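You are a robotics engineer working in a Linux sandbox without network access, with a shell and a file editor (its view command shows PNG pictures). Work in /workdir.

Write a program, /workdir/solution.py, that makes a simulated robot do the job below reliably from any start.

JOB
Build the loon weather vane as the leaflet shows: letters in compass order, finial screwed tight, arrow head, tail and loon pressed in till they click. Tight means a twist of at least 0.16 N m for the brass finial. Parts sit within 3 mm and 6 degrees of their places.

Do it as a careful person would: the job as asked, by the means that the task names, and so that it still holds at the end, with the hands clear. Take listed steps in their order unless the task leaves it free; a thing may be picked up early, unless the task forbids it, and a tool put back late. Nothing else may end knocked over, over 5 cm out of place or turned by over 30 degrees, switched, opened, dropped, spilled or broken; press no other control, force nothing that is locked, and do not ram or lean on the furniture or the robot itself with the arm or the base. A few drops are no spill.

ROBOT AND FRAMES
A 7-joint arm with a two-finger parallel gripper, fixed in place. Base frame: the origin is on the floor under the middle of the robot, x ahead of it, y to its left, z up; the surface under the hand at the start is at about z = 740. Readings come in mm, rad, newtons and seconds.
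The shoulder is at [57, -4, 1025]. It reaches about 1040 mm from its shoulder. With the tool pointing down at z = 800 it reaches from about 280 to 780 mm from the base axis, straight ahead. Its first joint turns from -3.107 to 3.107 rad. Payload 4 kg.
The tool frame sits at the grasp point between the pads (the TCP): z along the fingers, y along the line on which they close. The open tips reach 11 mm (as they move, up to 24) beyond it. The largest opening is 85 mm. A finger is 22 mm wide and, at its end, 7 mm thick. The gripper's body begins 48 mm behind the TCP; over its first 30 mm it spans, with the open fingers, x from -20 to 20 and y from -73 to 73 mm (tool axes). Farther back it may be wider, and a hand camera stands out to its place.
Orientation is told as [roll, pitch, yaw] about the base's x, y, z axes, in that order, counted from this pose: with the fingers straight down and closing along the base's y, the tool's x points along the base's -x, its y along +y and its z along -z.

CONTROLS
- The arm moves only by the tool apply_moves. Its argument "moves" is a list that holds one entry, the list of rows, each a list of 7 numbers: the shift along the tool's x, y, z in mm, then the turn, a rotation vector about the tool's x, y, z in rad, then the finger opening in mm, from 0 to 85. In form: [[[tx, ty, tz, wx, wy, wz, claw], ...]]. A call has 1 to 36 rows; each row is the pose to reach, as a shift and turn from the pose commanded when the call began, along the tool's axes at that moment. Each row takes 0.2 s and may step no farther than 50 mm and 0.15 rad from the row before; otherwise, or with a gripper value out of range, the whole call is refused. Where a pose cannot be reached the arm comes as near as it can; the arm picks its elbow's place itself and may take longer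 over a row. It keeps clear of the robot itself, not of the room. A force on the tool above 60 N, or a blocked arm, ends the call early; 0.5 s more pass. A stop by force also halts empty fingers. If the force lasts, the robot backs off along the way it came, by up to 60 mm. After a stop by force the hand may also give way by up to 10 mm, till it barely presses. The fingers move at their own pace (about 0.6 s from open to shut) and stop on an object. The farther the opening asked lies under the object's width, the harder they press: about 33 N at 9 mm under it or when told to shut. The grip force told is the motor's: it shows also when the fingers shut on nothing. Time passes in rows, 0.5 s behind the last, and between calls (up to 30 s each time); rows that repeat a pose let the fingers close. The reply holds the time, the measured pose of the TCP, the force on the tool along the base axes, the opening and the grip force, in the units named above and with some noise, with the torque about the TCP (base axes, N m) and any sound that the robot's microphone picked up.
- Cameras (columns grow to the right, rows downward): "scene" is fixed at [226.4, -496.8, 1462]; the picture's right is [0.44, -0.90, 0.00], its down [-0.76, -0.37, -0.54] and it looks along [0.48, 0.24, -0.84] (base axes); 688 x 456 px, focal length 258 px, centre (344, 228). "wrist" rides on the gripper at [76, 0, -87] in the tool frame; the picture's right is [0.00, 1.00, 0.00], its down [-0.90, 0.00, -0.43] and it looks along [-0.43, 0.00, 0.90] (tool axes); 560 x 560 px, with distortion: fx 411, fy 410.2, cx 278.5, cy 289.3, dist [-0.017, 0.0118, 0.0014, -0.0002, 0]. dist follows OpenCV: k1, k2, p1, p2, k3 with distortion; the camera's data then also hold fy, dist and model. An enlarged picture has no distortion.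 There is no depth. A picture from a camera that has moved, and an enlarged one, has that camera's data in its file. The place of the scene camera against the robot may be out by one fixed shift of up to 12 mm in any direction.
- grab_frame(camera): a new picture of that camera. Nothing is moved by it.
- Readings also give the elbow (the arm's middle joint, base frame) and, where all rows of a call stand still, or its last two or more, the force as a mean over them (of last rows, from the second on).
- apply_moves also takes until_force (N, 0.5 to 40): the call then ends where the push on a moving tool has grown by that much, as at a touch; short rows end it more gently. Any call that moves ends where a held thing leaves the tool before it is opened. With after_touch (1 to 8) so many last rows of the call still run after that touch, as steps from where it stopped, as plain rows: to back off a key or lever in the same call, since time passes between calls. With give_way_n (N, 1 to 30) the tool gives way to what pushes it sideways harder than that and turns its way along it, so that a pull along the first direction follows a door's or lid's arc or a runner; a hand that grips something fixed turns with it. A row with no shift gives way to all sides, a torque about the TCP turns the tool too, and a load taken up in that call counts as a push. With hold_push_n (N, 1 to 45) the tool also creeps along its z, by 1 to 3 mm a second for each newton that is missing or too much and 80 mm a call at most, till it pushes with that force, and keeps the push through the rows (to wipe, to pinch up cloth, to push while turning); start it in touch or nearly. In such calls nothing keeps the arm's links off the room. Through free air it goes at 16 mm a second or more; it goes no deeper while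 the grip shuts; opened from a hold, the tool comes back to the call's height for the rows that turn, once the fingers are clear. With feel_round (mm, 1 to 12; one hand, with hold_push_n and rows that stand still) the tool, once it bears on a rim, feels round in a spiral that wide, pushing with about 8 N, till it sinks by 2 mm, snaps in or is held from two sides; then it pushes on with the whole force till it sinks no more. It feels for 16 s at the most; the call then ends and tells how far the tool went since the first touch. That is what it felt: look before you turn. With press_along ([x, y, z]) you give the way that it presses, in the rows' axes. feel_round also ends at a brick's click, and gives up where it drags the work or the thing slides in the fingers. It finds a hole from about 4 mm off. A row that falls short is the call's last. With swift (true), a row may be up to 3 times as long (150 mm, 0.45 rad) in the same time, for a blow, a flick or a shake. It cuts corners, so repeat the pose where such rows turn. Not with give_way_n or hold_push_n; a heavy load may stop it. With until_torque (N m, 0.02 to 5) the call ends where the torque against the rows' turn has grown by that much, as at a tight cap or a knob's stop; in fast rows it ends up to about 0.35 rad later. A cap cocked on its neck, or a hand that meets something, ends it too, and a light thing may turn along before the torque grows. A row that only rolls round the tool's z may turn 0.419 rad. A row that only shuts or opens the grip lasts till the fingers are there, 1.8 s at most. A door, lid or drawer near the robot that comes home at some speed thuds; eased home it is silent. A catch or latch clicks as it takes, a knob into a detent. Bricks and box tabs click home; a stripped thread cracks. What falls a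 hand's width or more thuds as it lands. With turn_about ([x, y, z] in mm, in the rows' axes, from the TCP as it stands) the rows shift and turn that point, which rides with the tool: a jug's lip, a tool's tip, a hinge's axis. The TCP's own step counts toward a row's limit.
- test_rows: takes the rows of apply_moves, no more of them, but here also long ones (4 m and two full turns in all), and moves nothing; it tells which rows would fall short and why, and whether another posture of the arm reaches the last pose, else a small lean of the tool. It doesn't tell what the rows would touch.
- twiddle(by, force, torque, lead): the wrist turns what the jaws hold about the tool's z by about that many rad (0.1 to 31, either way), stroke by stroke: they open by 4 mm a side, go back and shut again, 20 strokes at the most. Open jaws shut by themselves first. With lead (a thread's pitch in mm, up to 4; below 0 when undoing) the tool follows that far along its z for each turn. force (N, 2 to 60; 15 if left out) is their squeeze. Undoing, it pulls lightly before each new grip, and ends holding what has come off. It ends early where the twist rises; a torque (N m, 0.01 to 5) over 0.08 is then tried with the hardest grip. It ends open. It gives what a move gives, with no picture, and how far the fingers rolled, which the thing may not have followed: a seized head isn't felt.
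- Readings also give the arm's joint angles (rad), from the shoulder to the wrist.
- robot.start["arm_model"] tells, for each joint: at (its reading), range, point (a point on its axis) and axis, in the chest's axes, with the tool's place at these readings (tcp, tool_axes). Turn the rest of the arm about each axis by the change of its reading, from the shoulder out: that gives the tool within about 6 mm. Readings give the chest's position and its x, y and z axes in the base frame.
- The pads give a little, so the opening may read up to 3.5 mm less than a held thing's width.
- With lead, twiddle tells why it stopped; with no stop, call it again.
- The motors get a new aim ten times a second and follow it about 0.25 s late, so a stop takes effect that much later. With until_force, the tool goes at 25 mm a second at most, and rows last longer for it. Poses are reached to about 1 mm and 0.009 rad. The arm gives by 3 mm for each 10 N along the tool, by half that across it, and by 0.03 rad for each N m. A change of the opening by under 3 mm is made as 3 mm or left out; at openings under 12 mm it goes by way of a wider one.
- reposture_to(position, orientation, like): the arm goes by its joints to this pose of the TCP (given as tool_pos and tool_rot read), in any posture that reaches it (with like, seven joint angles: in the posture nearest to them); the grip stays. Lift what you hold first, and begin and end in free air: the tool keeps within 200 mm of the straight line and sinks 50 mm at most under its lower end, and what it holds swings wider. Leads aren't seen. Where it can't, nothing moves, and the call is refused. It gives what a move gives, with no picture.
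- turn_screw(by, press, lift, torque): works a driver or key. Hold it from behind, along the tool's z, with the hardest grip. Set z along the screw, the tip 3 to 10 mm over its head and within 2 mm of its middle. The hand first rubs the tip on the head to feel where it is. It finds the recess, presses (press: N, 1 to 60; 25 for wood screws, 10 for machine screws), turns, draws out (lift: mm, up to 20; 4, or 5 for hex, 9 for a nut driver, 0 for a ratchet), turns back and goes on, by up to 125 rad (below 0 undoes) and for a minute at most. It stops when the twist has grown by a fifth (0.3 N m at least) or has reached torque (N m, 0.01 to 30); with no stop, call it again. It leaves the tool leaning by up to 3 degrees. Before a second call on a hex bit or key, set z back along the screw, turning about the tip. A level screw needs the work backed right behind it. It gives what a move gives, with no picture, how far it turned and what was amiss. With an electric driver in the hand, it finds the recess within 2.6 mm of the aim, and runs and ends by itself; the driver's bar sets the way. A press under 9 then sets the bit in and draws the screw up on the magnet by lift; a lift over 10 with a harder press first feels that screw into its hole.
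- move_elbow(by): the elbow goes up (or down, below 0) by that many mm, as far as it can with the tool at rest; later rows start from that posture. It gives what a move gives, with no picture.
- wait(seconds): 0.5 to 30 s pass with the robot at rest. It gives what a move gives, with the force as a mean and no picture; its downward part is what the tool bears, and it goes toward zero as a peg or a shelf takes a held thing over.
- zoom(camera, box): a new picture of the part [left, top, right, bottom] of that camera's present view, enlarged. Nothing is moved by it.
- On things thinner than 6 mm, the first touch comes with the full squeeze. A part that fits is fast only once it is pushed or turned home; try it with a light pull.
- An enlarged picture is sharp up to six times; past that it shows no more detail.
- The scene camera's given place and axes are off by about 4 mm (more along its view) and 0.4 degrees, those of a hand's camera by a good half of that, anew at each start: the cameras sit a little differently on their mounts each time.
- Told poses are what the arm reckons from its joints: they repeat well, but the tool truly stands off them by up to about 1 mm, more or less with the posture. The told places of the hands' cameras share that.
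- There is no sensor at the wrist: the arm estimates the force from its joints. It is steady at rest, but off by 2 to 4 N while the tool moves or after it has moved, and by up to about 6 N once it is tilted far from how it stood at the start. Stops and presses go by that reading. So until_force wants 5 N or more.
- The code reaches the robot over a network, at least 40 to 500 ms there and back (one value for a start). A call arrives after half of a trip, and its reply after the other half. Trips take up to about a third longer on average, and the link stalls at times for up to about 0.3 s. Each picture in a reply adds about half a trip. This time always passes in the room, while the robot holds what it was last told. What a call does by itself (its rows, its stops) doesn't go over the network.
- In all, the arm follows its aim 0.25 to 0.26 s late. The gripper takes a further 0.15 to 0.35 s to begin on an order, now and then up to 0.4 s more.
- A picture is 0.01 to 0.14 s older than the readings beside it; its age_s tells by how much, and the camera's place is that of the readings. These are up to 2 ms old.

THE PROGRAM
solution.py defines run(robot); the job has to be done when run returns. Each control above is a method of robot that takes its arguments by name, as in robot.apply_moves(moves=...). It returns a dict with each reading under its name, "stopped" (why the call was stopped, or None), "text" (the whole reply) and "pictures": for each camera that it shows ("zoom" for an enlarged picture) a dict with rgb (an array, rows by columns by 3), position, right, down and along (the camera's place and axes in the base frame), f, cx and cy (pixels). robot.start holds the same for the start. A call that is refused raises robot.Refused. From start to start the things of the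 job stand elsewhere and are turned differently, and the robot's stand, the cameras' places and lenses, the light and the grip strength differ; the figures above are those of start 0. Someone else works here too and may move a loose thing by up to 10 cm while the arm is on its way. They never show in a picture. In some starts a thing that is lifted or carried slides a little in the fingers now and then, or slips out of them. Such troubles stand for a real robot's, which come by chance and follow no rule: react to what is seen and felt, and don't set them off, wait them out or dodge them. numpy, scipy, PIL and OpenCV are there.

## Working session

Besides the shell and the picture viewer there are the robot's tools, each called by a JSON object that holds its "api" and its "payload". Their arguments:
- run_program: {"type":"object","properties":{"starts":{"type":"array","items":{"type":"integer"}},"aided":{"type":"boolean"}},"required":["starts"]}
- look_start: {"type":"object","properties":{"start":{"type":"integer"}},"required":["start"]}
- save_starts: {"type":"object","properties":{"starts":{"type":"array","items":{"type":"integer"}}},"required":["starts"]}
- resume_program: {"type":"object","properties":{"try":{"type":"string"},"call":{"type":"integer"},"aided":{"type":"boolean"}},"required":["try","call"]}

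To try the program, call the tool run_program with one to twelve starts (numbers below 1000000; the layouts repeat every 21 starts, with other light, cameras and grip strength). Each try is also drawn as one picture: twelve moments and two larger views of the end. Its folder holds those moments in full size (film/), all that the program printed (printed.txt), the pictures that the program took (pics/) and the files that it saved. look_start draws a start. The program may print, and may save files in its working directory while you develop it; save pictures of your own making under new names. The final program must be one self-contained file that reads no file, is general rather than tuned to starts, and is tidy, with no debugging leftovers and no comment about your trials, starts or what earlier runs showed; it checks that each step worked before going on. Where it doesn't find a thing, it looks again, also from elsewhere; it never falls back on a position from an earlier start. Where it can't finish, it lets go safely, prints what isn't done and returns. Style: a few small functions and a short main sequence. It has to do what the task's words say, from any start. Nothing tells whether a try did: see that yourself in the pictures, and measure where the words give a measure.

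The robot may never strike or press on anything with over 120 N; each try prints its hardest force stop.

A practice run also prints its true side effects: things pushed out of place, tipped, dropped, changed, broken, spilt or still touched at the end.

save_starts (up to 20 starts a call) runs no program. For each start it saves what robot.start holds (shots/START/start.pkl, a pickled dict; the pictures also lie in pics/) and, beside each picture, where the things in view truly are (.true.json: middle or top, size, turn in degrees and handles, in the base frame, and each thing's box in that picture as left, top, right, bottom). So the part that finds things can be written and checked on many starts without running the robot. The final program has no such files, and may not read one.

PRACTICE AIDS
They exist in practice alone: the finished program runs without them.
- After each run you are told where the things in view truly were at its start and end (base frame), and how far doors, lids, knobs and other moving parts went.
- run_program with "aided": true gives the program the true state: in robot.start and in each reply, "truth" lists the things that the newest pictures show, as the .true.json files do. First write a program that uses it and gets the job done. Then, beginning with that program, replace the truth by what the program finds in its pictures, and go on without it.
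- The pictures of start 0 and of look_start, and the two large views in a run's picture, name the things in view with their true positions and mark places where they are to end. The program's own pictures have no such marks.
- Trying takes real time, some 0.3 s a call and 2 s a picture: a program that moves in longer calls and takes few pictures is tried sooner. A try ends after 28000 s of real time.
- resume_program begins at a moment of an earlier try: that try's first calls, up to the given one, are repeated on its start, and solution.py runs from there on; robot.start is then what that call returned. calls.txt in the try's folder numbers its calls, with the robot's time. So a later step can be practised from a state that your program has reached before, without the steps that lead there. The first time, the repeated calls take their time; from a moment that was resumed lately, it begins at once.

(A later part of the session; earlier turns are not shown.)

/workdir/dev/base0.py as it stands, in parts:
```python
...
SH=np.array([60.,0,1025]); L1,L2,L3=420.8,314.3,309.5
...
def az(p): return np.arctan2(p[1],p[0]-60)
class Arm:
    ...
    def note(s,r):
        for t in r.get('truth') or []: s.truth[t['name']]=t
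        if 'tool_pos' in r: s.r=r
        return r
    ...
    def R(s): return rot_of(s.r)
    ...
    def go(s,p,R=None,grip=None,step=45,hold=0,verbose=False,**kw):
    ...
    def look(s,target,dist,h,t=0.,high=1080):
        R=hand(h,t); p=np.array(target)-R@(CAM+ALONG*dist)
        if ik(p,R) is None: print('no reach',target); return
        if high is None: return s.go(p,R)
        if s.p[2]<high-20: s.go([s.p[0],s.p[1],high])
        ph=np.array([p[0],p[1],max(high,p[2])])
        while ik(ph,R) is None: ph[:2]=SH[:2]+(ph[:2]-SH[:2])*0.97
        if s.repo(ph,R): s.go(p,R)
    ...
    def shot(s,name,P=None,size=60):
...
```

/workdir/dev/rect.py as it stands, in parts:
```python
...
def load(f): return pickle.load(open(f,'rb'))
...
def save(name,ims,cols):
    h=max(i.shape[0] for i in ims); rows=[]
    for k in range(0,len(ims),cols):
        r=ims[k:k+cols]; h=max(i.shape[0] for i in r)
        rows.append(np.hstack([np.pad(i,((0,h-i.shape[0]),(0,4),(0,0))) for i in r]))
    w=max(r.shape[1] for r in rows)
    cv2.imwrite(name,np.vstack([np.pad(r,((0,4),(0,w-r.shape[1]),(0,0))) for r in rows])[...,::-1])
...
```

View /workdir/v/a.png

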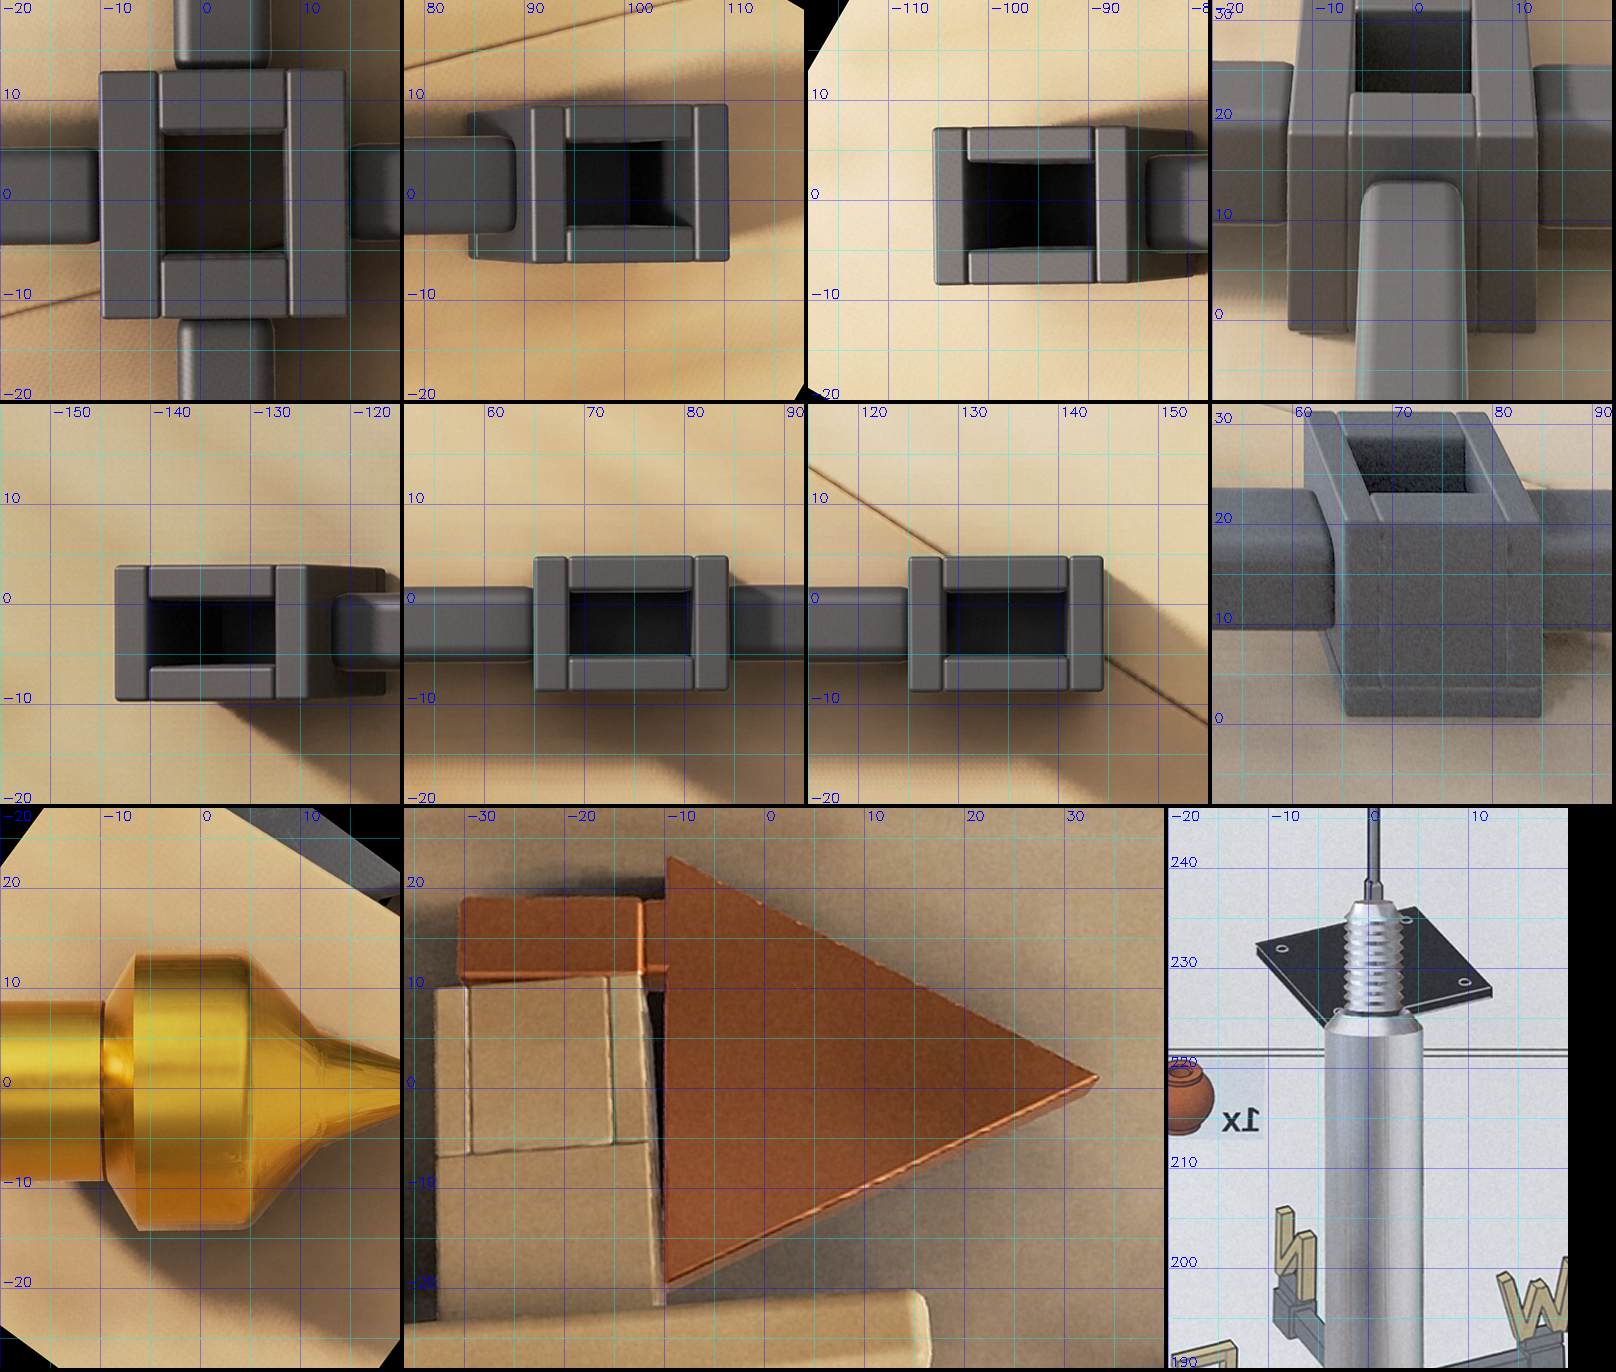

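View /workdir/v/b.png

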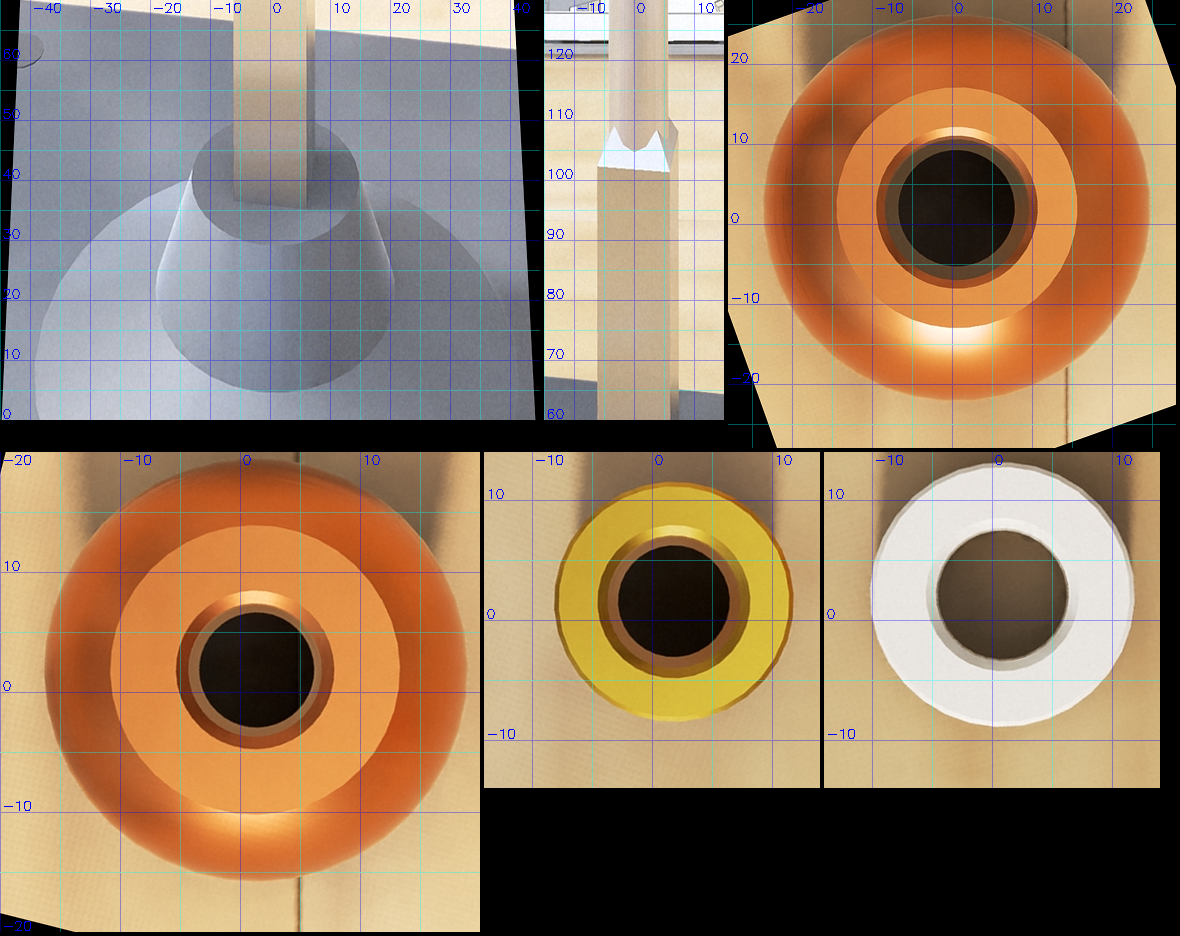

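```bash
mkdir -p /workdir/src; cd /workdir/src; cat > a_head.py <<'EOF'
"""Builds the loon weather vane as its leaflet shows.

Lengths are in mm, angles in rad, poses are 4x4 matrices in the robot's base frame.
"""
import itertools
from dataclasses import dataclass

import cv2
import numpy as np
from scipy.spatial.transform import Rotation

PI = np.pi
UP = np.array([0.0, 0.0, 1.0])


# ---------------------------------------------------------------- poses

def shift(x=0.0, y=0.0, z=0.0):
    pose = np.eye(4)
    pose[:3, 3] = x, y, z
    return pose


def turn(axis, angle):
    i, j = {"x": (1, 2), "y": (2, 0), "z": (0, 1)}[axis]
    pose = np.eye(4)
    pose[i, i] = pose[j, j] = np.cos(angle)
    pose[j, i], pose[i, j] = np.sin(angle), -np.sin(angle)
    return pose


def twist(vector):
    """The pose that has this shift and rotation vector."""
    pose = shift(*vector[:3])
    pose[:3, :3] = Rotation.from_rotvec(vector[3:]).as_matrix()
    return pose


def untwist(pose):
    return np.r_[pose[:3, 3], Rotation.from_matrix(pose[:3, :3]).as_rotvec()]


def inverse(pose):
    back = np.eye(4)
    back[:3, :3] = pose[:3, :3].T
    back[:3, 3] = -back[:3, :3] @ pose[:3, 3]
    return back


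def apply(pose, points):
    return np.asarray(points, float) @ pose[:3, :3].T + pose[:3, 3]


def unit(vectors):
    return vectors / (np.linalg.norm(vectors, axis=-1, keepdims=True) + 1e-12)


def wrap(angle, period=2 * PI):
    return (angle + period / 2) % period - period / 2


def yaw_of(pose):
    return np.arctan2(pose[1, 0], pose[0, 0])


EOF
cat > b_shapes.py <<'EOF'
# ---------------------------------------------------------------- shapes
# A piece is a stack of rings, each with the same number of corners.

def lathe(profile, sides=32):
    """A round piece about z from its (radius, z) profile."""
    angles = np.arange(sides) * 2 * PI / sides
    return np.array([[(r * np.cos(a), r * np.sin(a), z) for a in angles] for r, z in profile])


def block(profile, x=0.0):
    """A rectangular piece from its (length, width, z) profile."""
    corners = (1, 1), (-1, 1), (-1, -1), (1, -1)
    return np.array([[(x + i * l / 2, j * w / 2, z) for i, j in corners] for l, w, z in profile])


def box(length, width, low, high, x=0.0):
    return block([(0, 0, low), (length, width, low), (length, width, high), (0, 0, high)], x)


def socket(length, width, wall, floor, high, x=0.0):
    outer = length + 2 * wall, width + 2 * wall
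    return block([(0, 0, 0), (*outer, 0), (*outer, high), (length, width, high), (length, width, floor),
                  (0, 0, floor)], x)


def plate(outline, thickness):
    """A flat piece from its convex (x, z) outline."""
    outline = np.array(outline, float)
    middle = np.tile(outline.mean(0), (len(outline), 1))
    layers = (middle, -1), (outline, -1), (outline, 1), (middle, 1)
    return np.array([np.insert(ring, 1, side * thickness / 2, axis=1) for ring, side in layers])


def stroke(x0, z0, x1, z1, width=6.0):
    a, b = np.array([x0, z0], float), np.array([x1, z1], float)
    across = unit(b - a)[::-1] * [-width / 2, width / 2]
    return plate([a - across, b - across, b + across, a + across], 7.6)


def tab(thickness):
    return block([(0, 0, -14), (9.6, thickness - 2.4, -14), (12, thickness, -12.8), (12, thickness, 0), (0, 0, 0)])


def bored(outside, bore):
    """A round piece with a chamfered bore from its outer profile."""
    high = outside[-1][1]
    return lathe([(bore + 1, 0), *outside, (bore + 1, high), (bore, high - 1), (bore, 1), (bore + 1, 0)])


def ball(radius, collar, high, bore):
    angles = np.linspace(-1, 1, 13) * np.arccos(collar / radius)
    belly = [(radius * np.cos(a), high / 2 + radius * np.sin(a)) for a in angles]
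    return bored([(collar, 0), *belly, (collar, high)], bore)


def letter(*strokes):
    return [tab(8), box(22, 9, 0, 7)] + [stroke(*s) for s in strokes]


class Shape:
    """The triangles, edges and surface points of a set of pieces."""

    def __init__(self, pieces):
        self.pieces = pieces
        triangles, edges = [], []
        for rings in pieces:
            beside = np.roll(rings, -1, axis=1)
            a, b, c, d = rings[:-1], beside[:-1], beside[1:], rings[1:]
            areas = np.cross(c - a, d - b)
            normals = unit(areas) * np.sign(np.sum(areas * (a + b + c + d)))
            triangles += [np.stack(corners, -2).reshape(-1, 3, 3) for corners in ((a, b, c), (a, c, d))]
            edges += [np.stack([a, b, normals, np.roll(normals, 1, 0)], -2).reshape(-1, 4, 3),
                      np.stack([a, d, normals, np.roll(normals, 1, 1)], -2).reshape(-1, 4, 3)]
        triangles, edges = np.concatenate(triangles), np.concatenate(edges)
        sides = triangles[:, 1:] - triangles[:, :1]
        self.triangles = triangles[np.linalg.norm(np.cross(sides[:, 0], sides[:, 1]), axis=1) > 1e-6]
        self.edges = edges[np.linalg.norm(edges[:, 1] - edges[:, 0], axis=1) > 1e-6]
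        self.corners = np.unique(self.triangles.reshape(-1, 3), axis=0)
        self.middle = (self.corners.min(0) + self.corners.max(0)) / 2
        self.radius = np.linalg.norm(self.corners - self.middle, axis=1).max()
        self.points = self._surface()

    def _surface(self, spacing=4.0):
        points = [np.linspace(a, b, int(np.linalg.norm(b - a) / spacing) + 2) for a, b in self.edges[:, :2]]
        points = np.concatenate(points)
        return points[np.unique(np.round(points / spacing), axis=0, return_index=True)[1]]


CROSS_REACH = 98.0
ORNAMENT_PLACES = {"tail": -135.0, "loon": 75.0, "head": 135.0}
CROSS_ARM = [box(76, 10, 4, 16, x=50.3), socket(12.8, 8.8, 3.5, 3, 20, x=CROSS_REACH)]
SHAPES = {name: Shape(pieces) for name, pieces in {
    "mast": [box(160, 160, 0, 8), lathe([(0, 8), (42, 8), (20, 20), (14, 40), (0, 40)]),
             block([(0, 0, 40), (12, 12, 40), (12, 12, 106), (8, 8, 111), (0, 0, 111)]),
             lathe([(0, 106), (5, 106), (5, 223.5), (3.5, 225), (2.9, 225), (2.9, 235.8), (2, 237), (0, 237)], 16)],
    "large ball": [ball(27, 15, 51, 9)],
    "cross": [block([(12.8, 12.8, 0), (24.8, 24.8, 0), (24.8, 24.8, 20), (12.8, 12.8, 20), (12.8, 12.8, 0)])]
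    + [apply(turn("z", k * PI / 2), piece) for k in range(4) for piece in CROSS_ARM],
    "N": letter((-14, 7, -14, 47), (14, 7, 14, 47), (-14, 45, 14, 9)),
    "E": letter((-14, 7, -14, 47), (-17, 10, 17, 10), (-17, 27, 11, 27), (-17, 44, 17, 44)),
    "S": letter((-17, 10, 14, 10), (14, 9, 14, 28), (-14, 27, 14, 27), (-14, 26, -14, 45), (-14, 44, 17, 44)),
    "W": letter((-20, 47, -10.5, 7), (-10.5, 7, 0, 37), (0, 37, 10.5, 7), (10.5, 7, 20, 47)),
    "small ball": [ball(19, 12, 35, 5.5)],
    "sleeve": [bored([(9.6, 0), (10, 0.4), (10, 40.6), (9.6, 41)], 5.5)],
    "shaft": [bored([(12, 0), (12, 28)], 5.5), box(114, 8, 8, 18, x=-68.5), box(54, 8, 8, 18, x=38.5),
              box(41, 8, 8, 18, x=105)] + [socket(12.6, 6.6, 3.5, 3, 20, x) for x in ORNAMENT_PLACES.values()],
    "ring": [bored([(10.6, 0), (11, 0.4), (11, 8.6), (10.6, 9)], 5.5)],
    "finial": [lathe([(0, 13), (3, 13), (3, 0.8), (3.8, 0), (8.5, 0), (9, 0.5), (9, 13), (9.5, 13), (13.8, 16.5),
                      (13.8, 28), (5, 35), (0.8, 46), (0, 46)], 24)],
    "tail": [tab(6), box(18, 10, 0, 8), box(4, 8, 1, 8, x=-10.5),
             plate([(-11.5, -10), (-11.5, 6.5), (-28, 15), (-67, 15), (-53, -10)], 8),
             plate([(-11.5, -10), (-11.5, -26.5), (-28, -35), (-67, -35), (-53, -10)], 8)],
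    "loon": [tab(6), box(18, 10, 0, 8),
             plate([(-46, 13), (-36, 8), (22, 8), (28, 14), (24, 22), (4, 28), (-18, 27), (-36, 20)], 12),
             plate([(13, 22), (26, 20), (24, 38), (13, 38)], 10),
             plate([(11, 38), (26, 36), (33, 41), (28, 49), (19, 51), (12, 47)], 11),
             plate([(30, 38), (48, 42), (30, 45)], 5)],
    "head": [tab(6), box(18, 10, 0, 8), box(4, 8, 1, 8, x=10.5), plate([(11.5, -32.5), (57, -10), (11.5, 12.5)], 8)],
}.items()}


EOF
cat > c_vision.py <<'EOF'
# ---------------------------------------------------------------- fitting shapes to pictures

class View:
    """An undistorted picture with its camera's pose, in whatever frame the fitted poses use."""

    def __init__(self, rgb, camera, focal, centre, hand=None):
        self.rgb, self.camera, self.focal, self.centre, self.hand = rgb, camera, focal, np.array(centre), hand
        self.eye = camera[:3, 3]
        self.tone = cv2.GaussianBlur(np.log(rgb.astype(np.float32) + 20), (0, 0), 1.0)

    def project(self, points):
        local = (points - self.eye) @ self.camera[:3, :3]
        return self.centre + self.focal * local[..., :2] / np.maximum(local[..., 2:], 1.0)

    def scale(self, point):
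        """Pixels per mm at this point."""
        return self.focal / max((point - self.eye) @ self.camera[:3, 2], 1.0)

    def shows(self, points, border=2):
        pixels = self.project(points)
        return np.all((pixels > border) & (pixels < np.array(self.rgb.shape[1::-1]) - 1 - border), axis=-1)

    def on_level(self, pixels, z):
        rays = np.concatenate([(pixels - self.centre) / self.focal, np.ones_like(pixels[..., :1])], -1)
        rays = rays @ self.camera[:3, :3].T
        return self.eye + rays * (z - self.eye[2]) / rays[..., 2:]


def sample(image, pixels):
    pixels = pixels.astype(np.float32)
    return cv2.remap(image, pixels[..., 0], pixels[..., 1], cv2.INTER_LINEAR, borderMode=cv2.BORDER_REPLICATE)


def hidden(eye, points, triangles):
    """Which points lie behind one of the triangles."""
    corners = triangles - eye
    corners = corners[np.abs(np.linalg.det(corners)) > 1e-3]
    rays = points - eye
    rays = rays - 0.6 * unit(rays)
    weights = (np.linalg.inv(corners.transpose(0, 2, 1)).reshape(-1, 3) @ rays.T).reshape(-1, 3, len(points))
    return ((weights.min(1) > 1e-7) & (weights.sum(1) > 1)).any(0)


def outline(shape, pose, view, count=500):
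    """Points on the shape's outlines and sharp edges that the view shows, and their directions, in its frame."""
    a, b, left, right = shape.edges.transpose(1, 0, 2)
    sight = apply(inverse(pose), view.eye) - a
    front = np.sum(left * sight, 1) > 0, np.sum(right * sight, 1) > 0
    keep = (front[0] != front[1]) | (front[0] & (np.sum(left * right, 1) < 0.8))
    a, b = a[keep], b[keep]
    lengths = np.linalg.norm(view.project(apply(pose, b)) - view.project(apply(pose, a)), axis=1)
    ends = np.cumsum(lengths)
    along = (np.arange(6 * count) + 0.5) * ends[-1] / (6 * count)
    index = np.searchsorted(ends, along)
    points = b[index] - (b - a)[index] * ((ends[index] - along) / lengths[index])[:, None]
    shown = np.flatnonzero(view.shows(apply(pose, points), 6))
    shown = shown[::len(shown) // count + 1]
    blockers = apply(pose, shape.triangles)
    if view.hand is not None:
        blockers = np.concatenate([blockers, view.hand])
    if len(shown):
        shown = shown[~hidden(view.eye, apply(pose, points[shown]), blockers)]
    return points[shown], unit(b - a)[index[shown]]


def across_edges(view, pose, points, directions):
    """The pixels of edge points and the picture's directions across the edges."""
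    pixels = view.project(apply(pose, points))
    along = unit(view.project(apply(pose, points + 0.1 * directions)) - pixels)
    return pixels, along[:, ::-1] * [1, -1]


def contrast(view, pixels, normals, reach):
    """The change of colour across each edge, for each whole pixel from -reach to reach."""
    steps = np.arange(-reach - 1, reach + 2)[None, :, None] * normals[:, None]
    sideways = (normals[:, ::-1] * [1, -1])[:, None]
    tone = sum(sample(view.tone, pixels[:, None] + steps + k * sideways) for k in (-1.5, 0, 1.5)) / 3
    return np.linalg.norm(tone[:, 2:] - tone[:, :-2], axis=-1)


def nearest_edges(view, pixels, normals, reach):
    """How far off the nearest clear edge lies for each point, in pixels, and how clear it is."""
    size = int(np.ceil(reach)) + 1
    change = contrast(view, pixels, normals, size)
    before, here, after = change[:, :-2], change[:, 1:-1], change[:, 2:]
    offsets = np.arange(1 - size, size) + (after - before) / (2 * np.maximum(2 * here - before - after, 1e-6))
    peaks = (here >= before) & (here > after)
    clarity = np.where(peaks, here / (here + 0.12) * np.exp(-(np.clip(offsets, -99, 99) / reach) ** 2), 0)
    best = np.arange(len(pixels)), clarity.argmax(1)
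    return np.where(peaks, offsets, 0)[best], np.where(peaks & (here > 0.035), here / (here + 0.12), 0)[best]


def nudged(pose, middle, axes, vector):
    """The pose shifted and turned about its point middle by a twist given in these axes."""
    frame = np.eye(4)
    frame[:3, :3], frame[:3, 3] = axes, apply(pose, middle)
    return frame @ twist(vector) @ inverse(frame) @ pose


def edge_motion(view, pose, points, normals, middle, axes):
    """How each edge moves across itself in the picture for the six parts of a twist."""
    pixels = view.project(apply(pose, points))
    moved = [view.project(apply(nudged(pose, middle, axes, step), points)) for step in 1e-4 * np.eye(6)]
    return np.stack([np.sum((m - pixels) * normals, 1) for m in moved], 1) / 1e-4


def rough_fit(shape, pose, views, spread, axes):
    """The pose within +-spread, six limits of a twist, at which most edges find an edge in the pictures."""
    levers = np.array([1, 1, 1] + [shape.radius] * 3)
    grain = max(0.35, np.prod(2 * (spread * levers)[spread > 0] + 1) ** (1 / max(1, np.sum(spread > 0))) / 20)
    counts = np.ceil(spread * levers / grain).astype(int)
    while np.prod(2 * counts + 1) > 30000:
        grain *= 1.15
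        counts = np.round(spread * levers / grain).astype(int)
    grid = np.array(list(itertools.product(*[np.arange(-n, n + 1) * grain / l for n, l in zip(counts, levers)])))
    votes = np.zeros(len(grid))
    for view in views:
        points, directions = outline(shape, pose, view, 400)
        if len(points) < 5:
            continue
        pixels, normals = across_edges(view, pose, points, directions)
        moves = edge_motion(view, pose, points, normals, shape.middle, axes) @ grid.T
        reach = int(np.abs(moves).max()) + 2
        change = contrast(view, pixels, normals, reach)
        width = 2 * int(0.5 * grain * view.scale(apply(pose, shape.middle))) + 3
        clarity = cv2.dilate(change ** 2 / (change ** 2 + 0.01), np.ones((1, width)))
        votes += np.take_along_axis(clarity, np.round(moves).astype(int) + reach, 1).sum(0)
    remoteness = np.sum((grid / np.maximum(spread, 1e-9)) ** 2, 1)
    return nudged(pose, shape.middle, axes, grid[np.argmax(votes * (1 - 0.02 * remoteness))])


def fine_fit(shape, pose, views, spread, axes):
    """Draws the shape onto the pictures' edges; gives the pose and the share of its edges that were found."""
    stiffness = np.diag(1 / np.maximum(spread, 1e-6) ** 2)
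    total, found = np.zeros(6), [np.zeros(1)]
    for reach in (1.2, 0.8, 0.5, 0.35):
        edges = [(view, *outline(shape, pose, view)) for view in views]
        for _ in range(2):
            normal, pull, found = stiffness.copy(), -stiffness @ total, [np.zeros(1)]
            for view, points, directions in edges:
                if len(points) < 5:
                    continue
                scale = view.scale(apply(pose, points.mean(0)))
                width = max(reach * scale, 1.5)
                pixels, normals = across_edges(view, pose, points, directions)
                offsets, clarity = nearest_edges(view, pixels, normals, width)
                motion = edge_motion(view, pose, points, normals, shape.middle, axes)
                weights = clarity / (1 + (2 * offsets / width) ** 2) ** 2 / (0.5 * scale) ** 2
                normal += motion.T @ (motion * weights[:, None])
                pull += motion.T @ (weights * offsets)
                found.append((clarity > 0.35) & (np.abs(offsets) < width))
            step = np.linalg.solve(normal, pull)
            pose, total = nudged(pose, shape.middle, axes, step), total + step
    return pose, np.concatenate(found).mean()


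def fit(shape, pose, views, spread, axes=np.eye(3)):
    spread = np.array(spread, float)
    search = spread * (spread * [1, 1, 1, *[shape.radius] * 3] > 1)
    if search.any():
        pose = rough_fit(shape, pose, views, search, axes)
    return fine_fit(shape, pose, views, spread, axes)


EOF
cd ../dev; cat > lib.py <<'EOF'
import pickle,glob,os,time
for f in sorted(glob.glob('/workdir/src/[a-y]_*.py')): exec(compile(open(f).read(),f,'exec'))
from rect import load,save,rect
def cam_of(pic):
    c=np.eye(4); c[:3,:3]=Rotation.from_matrix(np.array([pic['right'],pic['down'],pic['along']]).T).as_matrix(); c[:3,3]=pic['position']; return c
def view_of(d,corr=np.eye(4)):
    pic=d['pic']; return View(pic['rgb'],cam_of(pic)@corr,pic['f'],(pic['cx']-0.5,pic['cy']-0.5))
TN={'mast':'weather vane mast','large ball':'large copper ball','cross':'compass cross','N':'north letter','E':'east letter','S':'south letter','W':'west letter','small ball':'small copper ball','sleeve':'long brass sleeve','shaft':'arrow shaft','ring':'white bearing ring','finial':'brass finial','tail':'arrow tail','loon':'loon figure','head':'arrow head'}
def true_pose(truth,n,flip=1):
    t=truth[TN[n]]; R=turn('z',np.radians(t['yaw']))
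    if t['tilt']>60: R=R@(turn('y',PI/2) if n=='finial' else turn('x',flip*PI/2))
    elif n=='head': R=R@turn('y',np.radians(t['tilt']))
    return shift(*t['centre'])@R@shift(*-SHAPES[n].middle)
def overlay(view,shape,pose,k=1,gain=1.2,img=None):
    im=(255*(view.rgb/255.)**(1/gain)).astype(np.uint8) if img is None else img
    if k!=1 and img is None: im=cv2.resize(im,None,fx=k,fy=k,interpolation=cv2.INTER_CUBIC)
    im=np.ascontiguousarray(im)
    p,_=outline(shape,pose,view,1200)
    for u in (view.project(apply(pose,p))+0.5)*k-0.5: cv2.circle(im,tuple(np.round(u*8).astype(int)),5,(0,255,0),-1,cv2.LINE_AA,3)
    return im
np.set_printoptions(precision=3,suppress=True,linewidth=170)
EOF
cat > t1.py <<'EOF'
from lib import *
L=[('006_start0/cross_hub','cross'),('006_start0/cross_sidehub','cross'),('006_start0/cross_sideend','cross'),('008_start2/shaft_side1','shaft'),('008_start2/shaft_side2','shaft'),('006_start0/large_side','large ball'),('006_start0/fin_top','finial'),('004_start2/mast_top3','mast'),('008_start2/s_side','S'),('008_start2/w_side','W'),('008_start2/gure_side','loon'),('008_start2/tail_side','tail')]
ims=[]
for f,n in L:
    d=load(f'../runs/{f}.pkl'); v=view_of(d); p0=true_pose(d['truth'],n); t=time.time()
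    p,s=fit(SHAPES[n],p0,[v],[4,4,0,0,0,0.03]); p,s=fine_fit(SHAPES[n],p,[v],np.array([4,4,4,.02,.02,0.03]),np.eye(3))
    print(f,untwist(p@inverse(p0)@shift(*p0[:3,3]))-np.r_[p0[:3,3],0,0,0],round(s,2),round(time.time()-t,2))
    ims.append(cv2.resize(overlay(v,SHAPES[n],p),(470,470),interpolation=cv2.INTER_AREA))
save('../v/a.png',ims,4)
EOF
python3 t1.py
```

```text
006_start0/cross_hub [-0.074  2.497  0.702  0.     0.002  0.01 ] 0.99 0.14
006_start0/cross_sidehub [-0.516  0.315 -0.779  0.001 -0.003  0.008] 0.81 0.08
006_start0/cross_sideend [-2.813  1.243 -1.692 -0.    -0.002 -0.024] 0.87 0.09
008_start2/shaft_side1 [ 1.799  0.152 -1.141  0.002 -0.004 -0.051] 0.67 0.06
008_start2/shaft_side2 [ 1.676  0.553 -1.402 -0.007 -0.004 -0.012] 0.59 0.06
006_start0/large_side [0.765 2.077 0.362 0.004 0.003 0.001] 0.99 0.07
006_start0/fin_top [ 0.033  0.442 -1.343  0.005  0.003 -0.003] 0.77 0.07
004_start2/mast_top3 [ 0.402  0.972 -2.591  0.002  0.001  0.003] 0.71 0.09
008_start2/s_side [ 2.477  0.417 -0.715 -0.002 -0.005 -0.006] 0.84 0.05
008_start2/w_side [ 2.944  0.708 -1.567  0.004 -0.007  0.007] 0.75 0.05
008_start2/gure_side [ 4.232 -0.305 -1.669  0.005  0.     0.02 ] 0.84 0.06
008_start2/tail_side [ 4.927  1.454 -3.162  0.004  0.001  0.017] 0.76 0.07
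```

View /workdir/v/a.png

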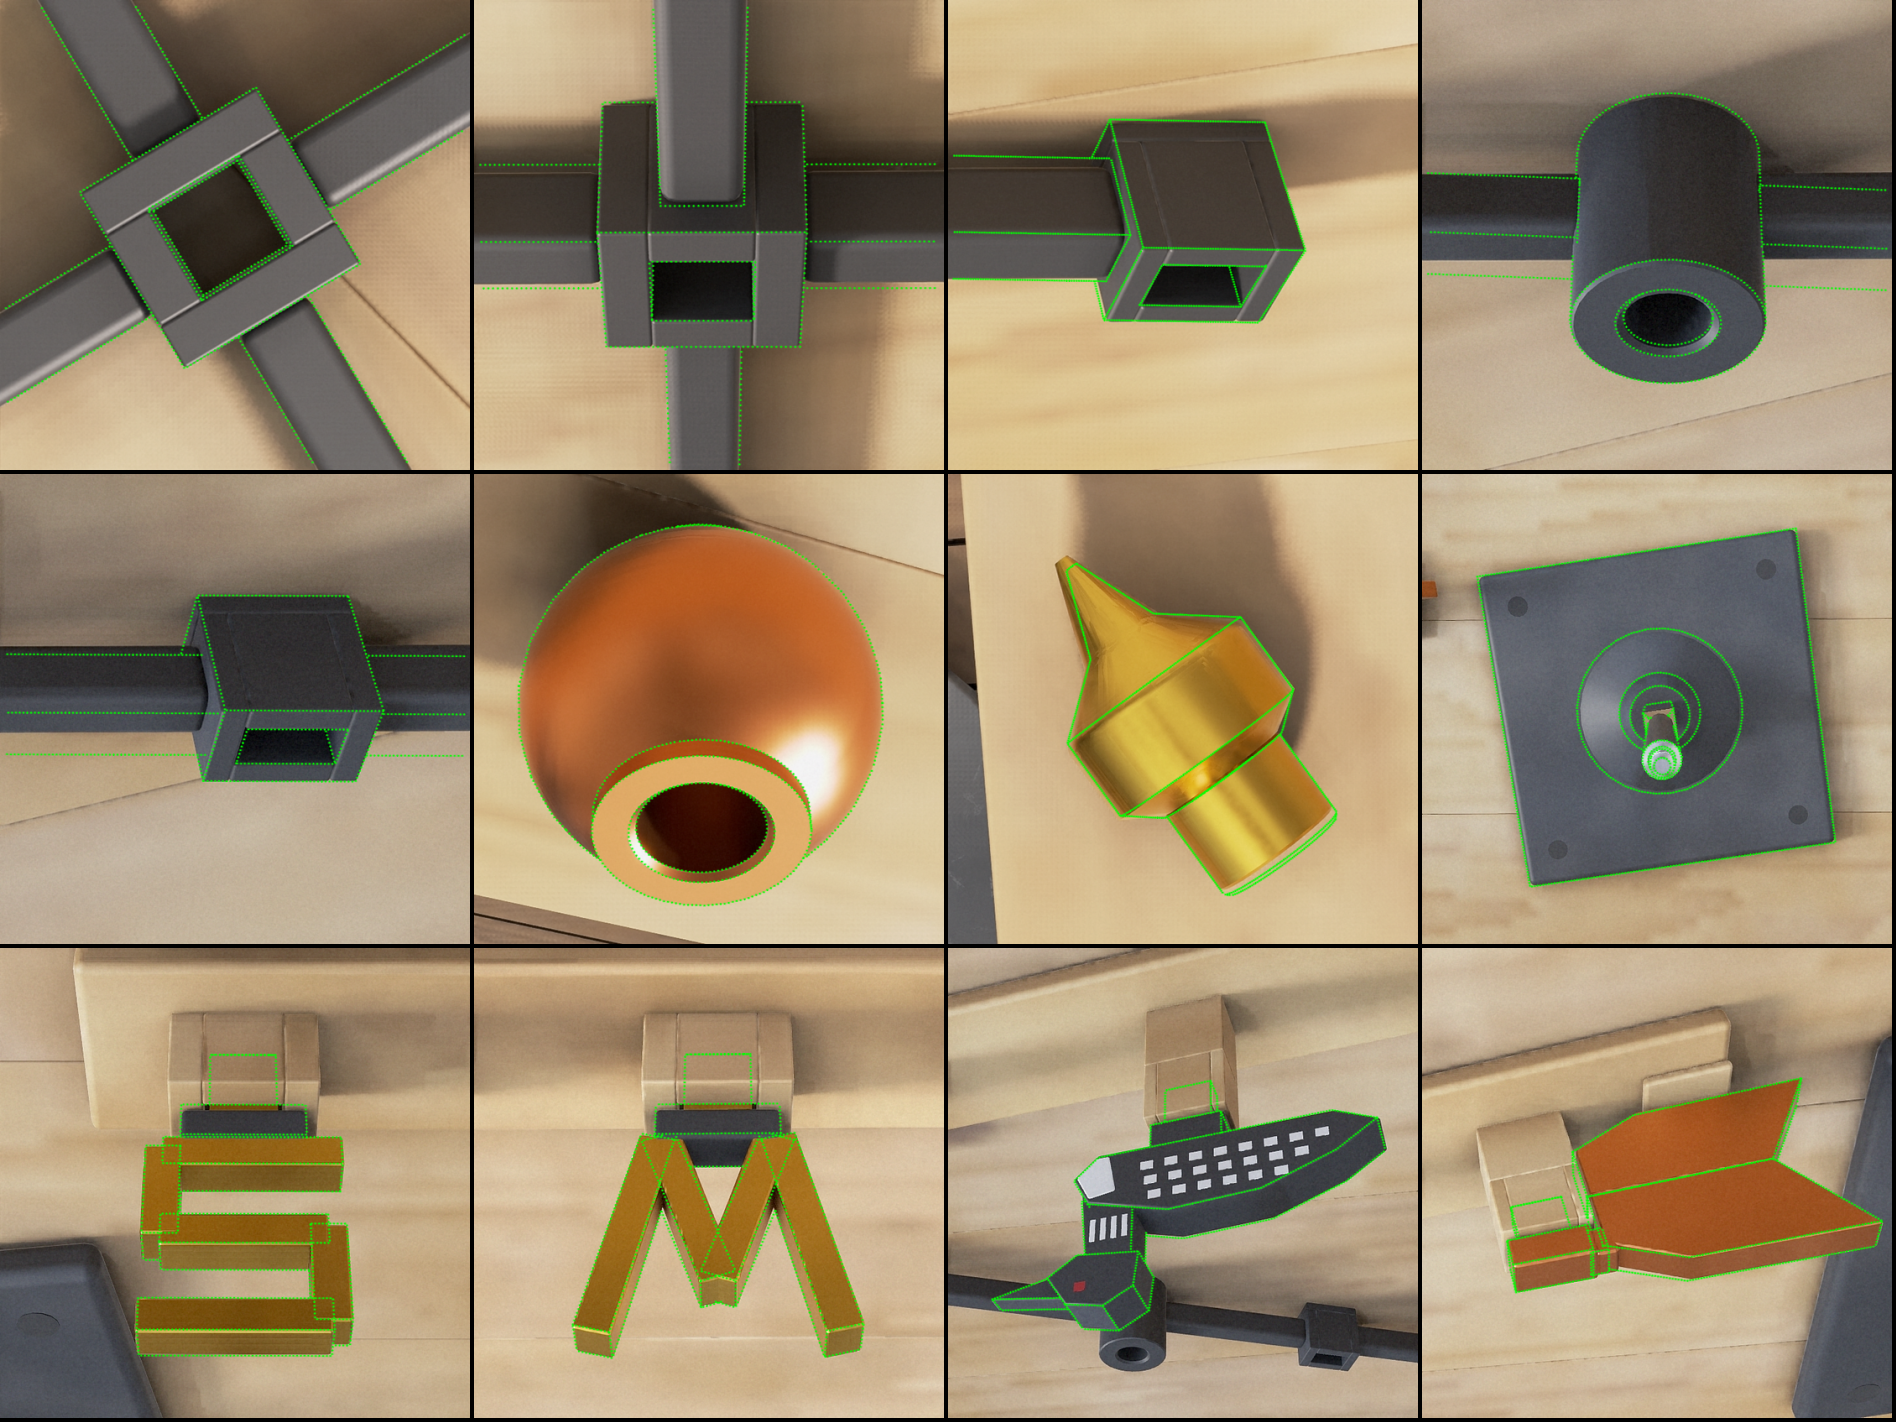

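```bash
cd /workdir; cat dev/base0.py > solution.py; cat >> solution.py <<'EOF'
def run(robot):
    a=Arm(robot); T=a.truth
    C=lambda n:np.array(T[n]['centre'])
    m=C('weather vane mast')
    n=min(['large copper ball','small copper ball','long brass sleeve'],key=lambda n:abs(np.hypot(*(C(n)-SH)[:2])-430)+(1000 if np.hypot(*(C(n)-m)[:2])<200 else 0))
    c=C(n); print(n,c)
    a.go([a.p[0],a.p[1],1120])
    k=0
    for h,t,d in [(-2.4,0.1,250),(-1.2,0.1,250),(0,0.1,250),(1.2,0.1,250),(2.4,0.1,250),(2.4,0.1,400),(1.2,0.6,250),(0,0.45,190),(0,0.45,380),(-1.2,0.6,250),(-2.4,-0.3,250),(0,-0.15,250)]:
        a.look(c,d,az(c)+h,t,high=1120); a.shot(f'cal{k}',c,60); k+=1
    a.look(c+[40,90,0],250,az(c),0.45,high=1120); a.shot(f'cal{k}',c,60); k+=1
    a.look(c+[-40,-90,0],250,az(c),0.45,high=None); a.shot(f'cal{k}',c,60); k+=1
    for g in (85,50,20,0,85):
        r=a.go(a.p,grip=g); r=a.note(robot.wait(seconds=0.5)); print(g,r['grip_width'])
        for s in ((1,-1) if g>30 else (0,)):
            a.shot(f'fin{k}_{g}_{s}',a.p+a.R@np.array([3,s*(g/2+3),-3]),55)
            d=pickle.load(open(f'fin{k}_{g}_{s}.pkl','rb')); d['g']=r['grip_width']; pickle.dump(d,open(f'fin{k}_{g}_{s}.pkl','wb'))
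        k+=1
    r=robot.zoom(camera='wrist',box=[0,0,560,560]); print(r['text'],{k:v for k,v in r['pictures']['zoom'].items() if k!='rgb'},list(r))
    r=robot.zoom(camera='wrist',box=[100,200,300,400]); print(r['text'],{k:v for k,v in r['pictures']['zoom'].items() if k!='rgb'})
    p=a.p; R=a.R
    for d in ([0.3,0,0],[0.3,0,0],[0,0.3,0],[0,0.3,0],[0,-0.3,0],[0,0,0],[0,0,0],[0,0,0.3],[0,0,0.3],[0,0,0.3],[2,0,0],[-2,0,0],[20,0,0],[0,0,0],[-20,0,0],[0,0,0]):
        r=a.note(robot.apply_moves(moves=[[[*d,0,0,0,85]]])); print(d,np.round(R.T@(a.p-p),2),r['tool_rot'],r['contact_force'],r['clock'])
EOF
```

```text
(no output)
```

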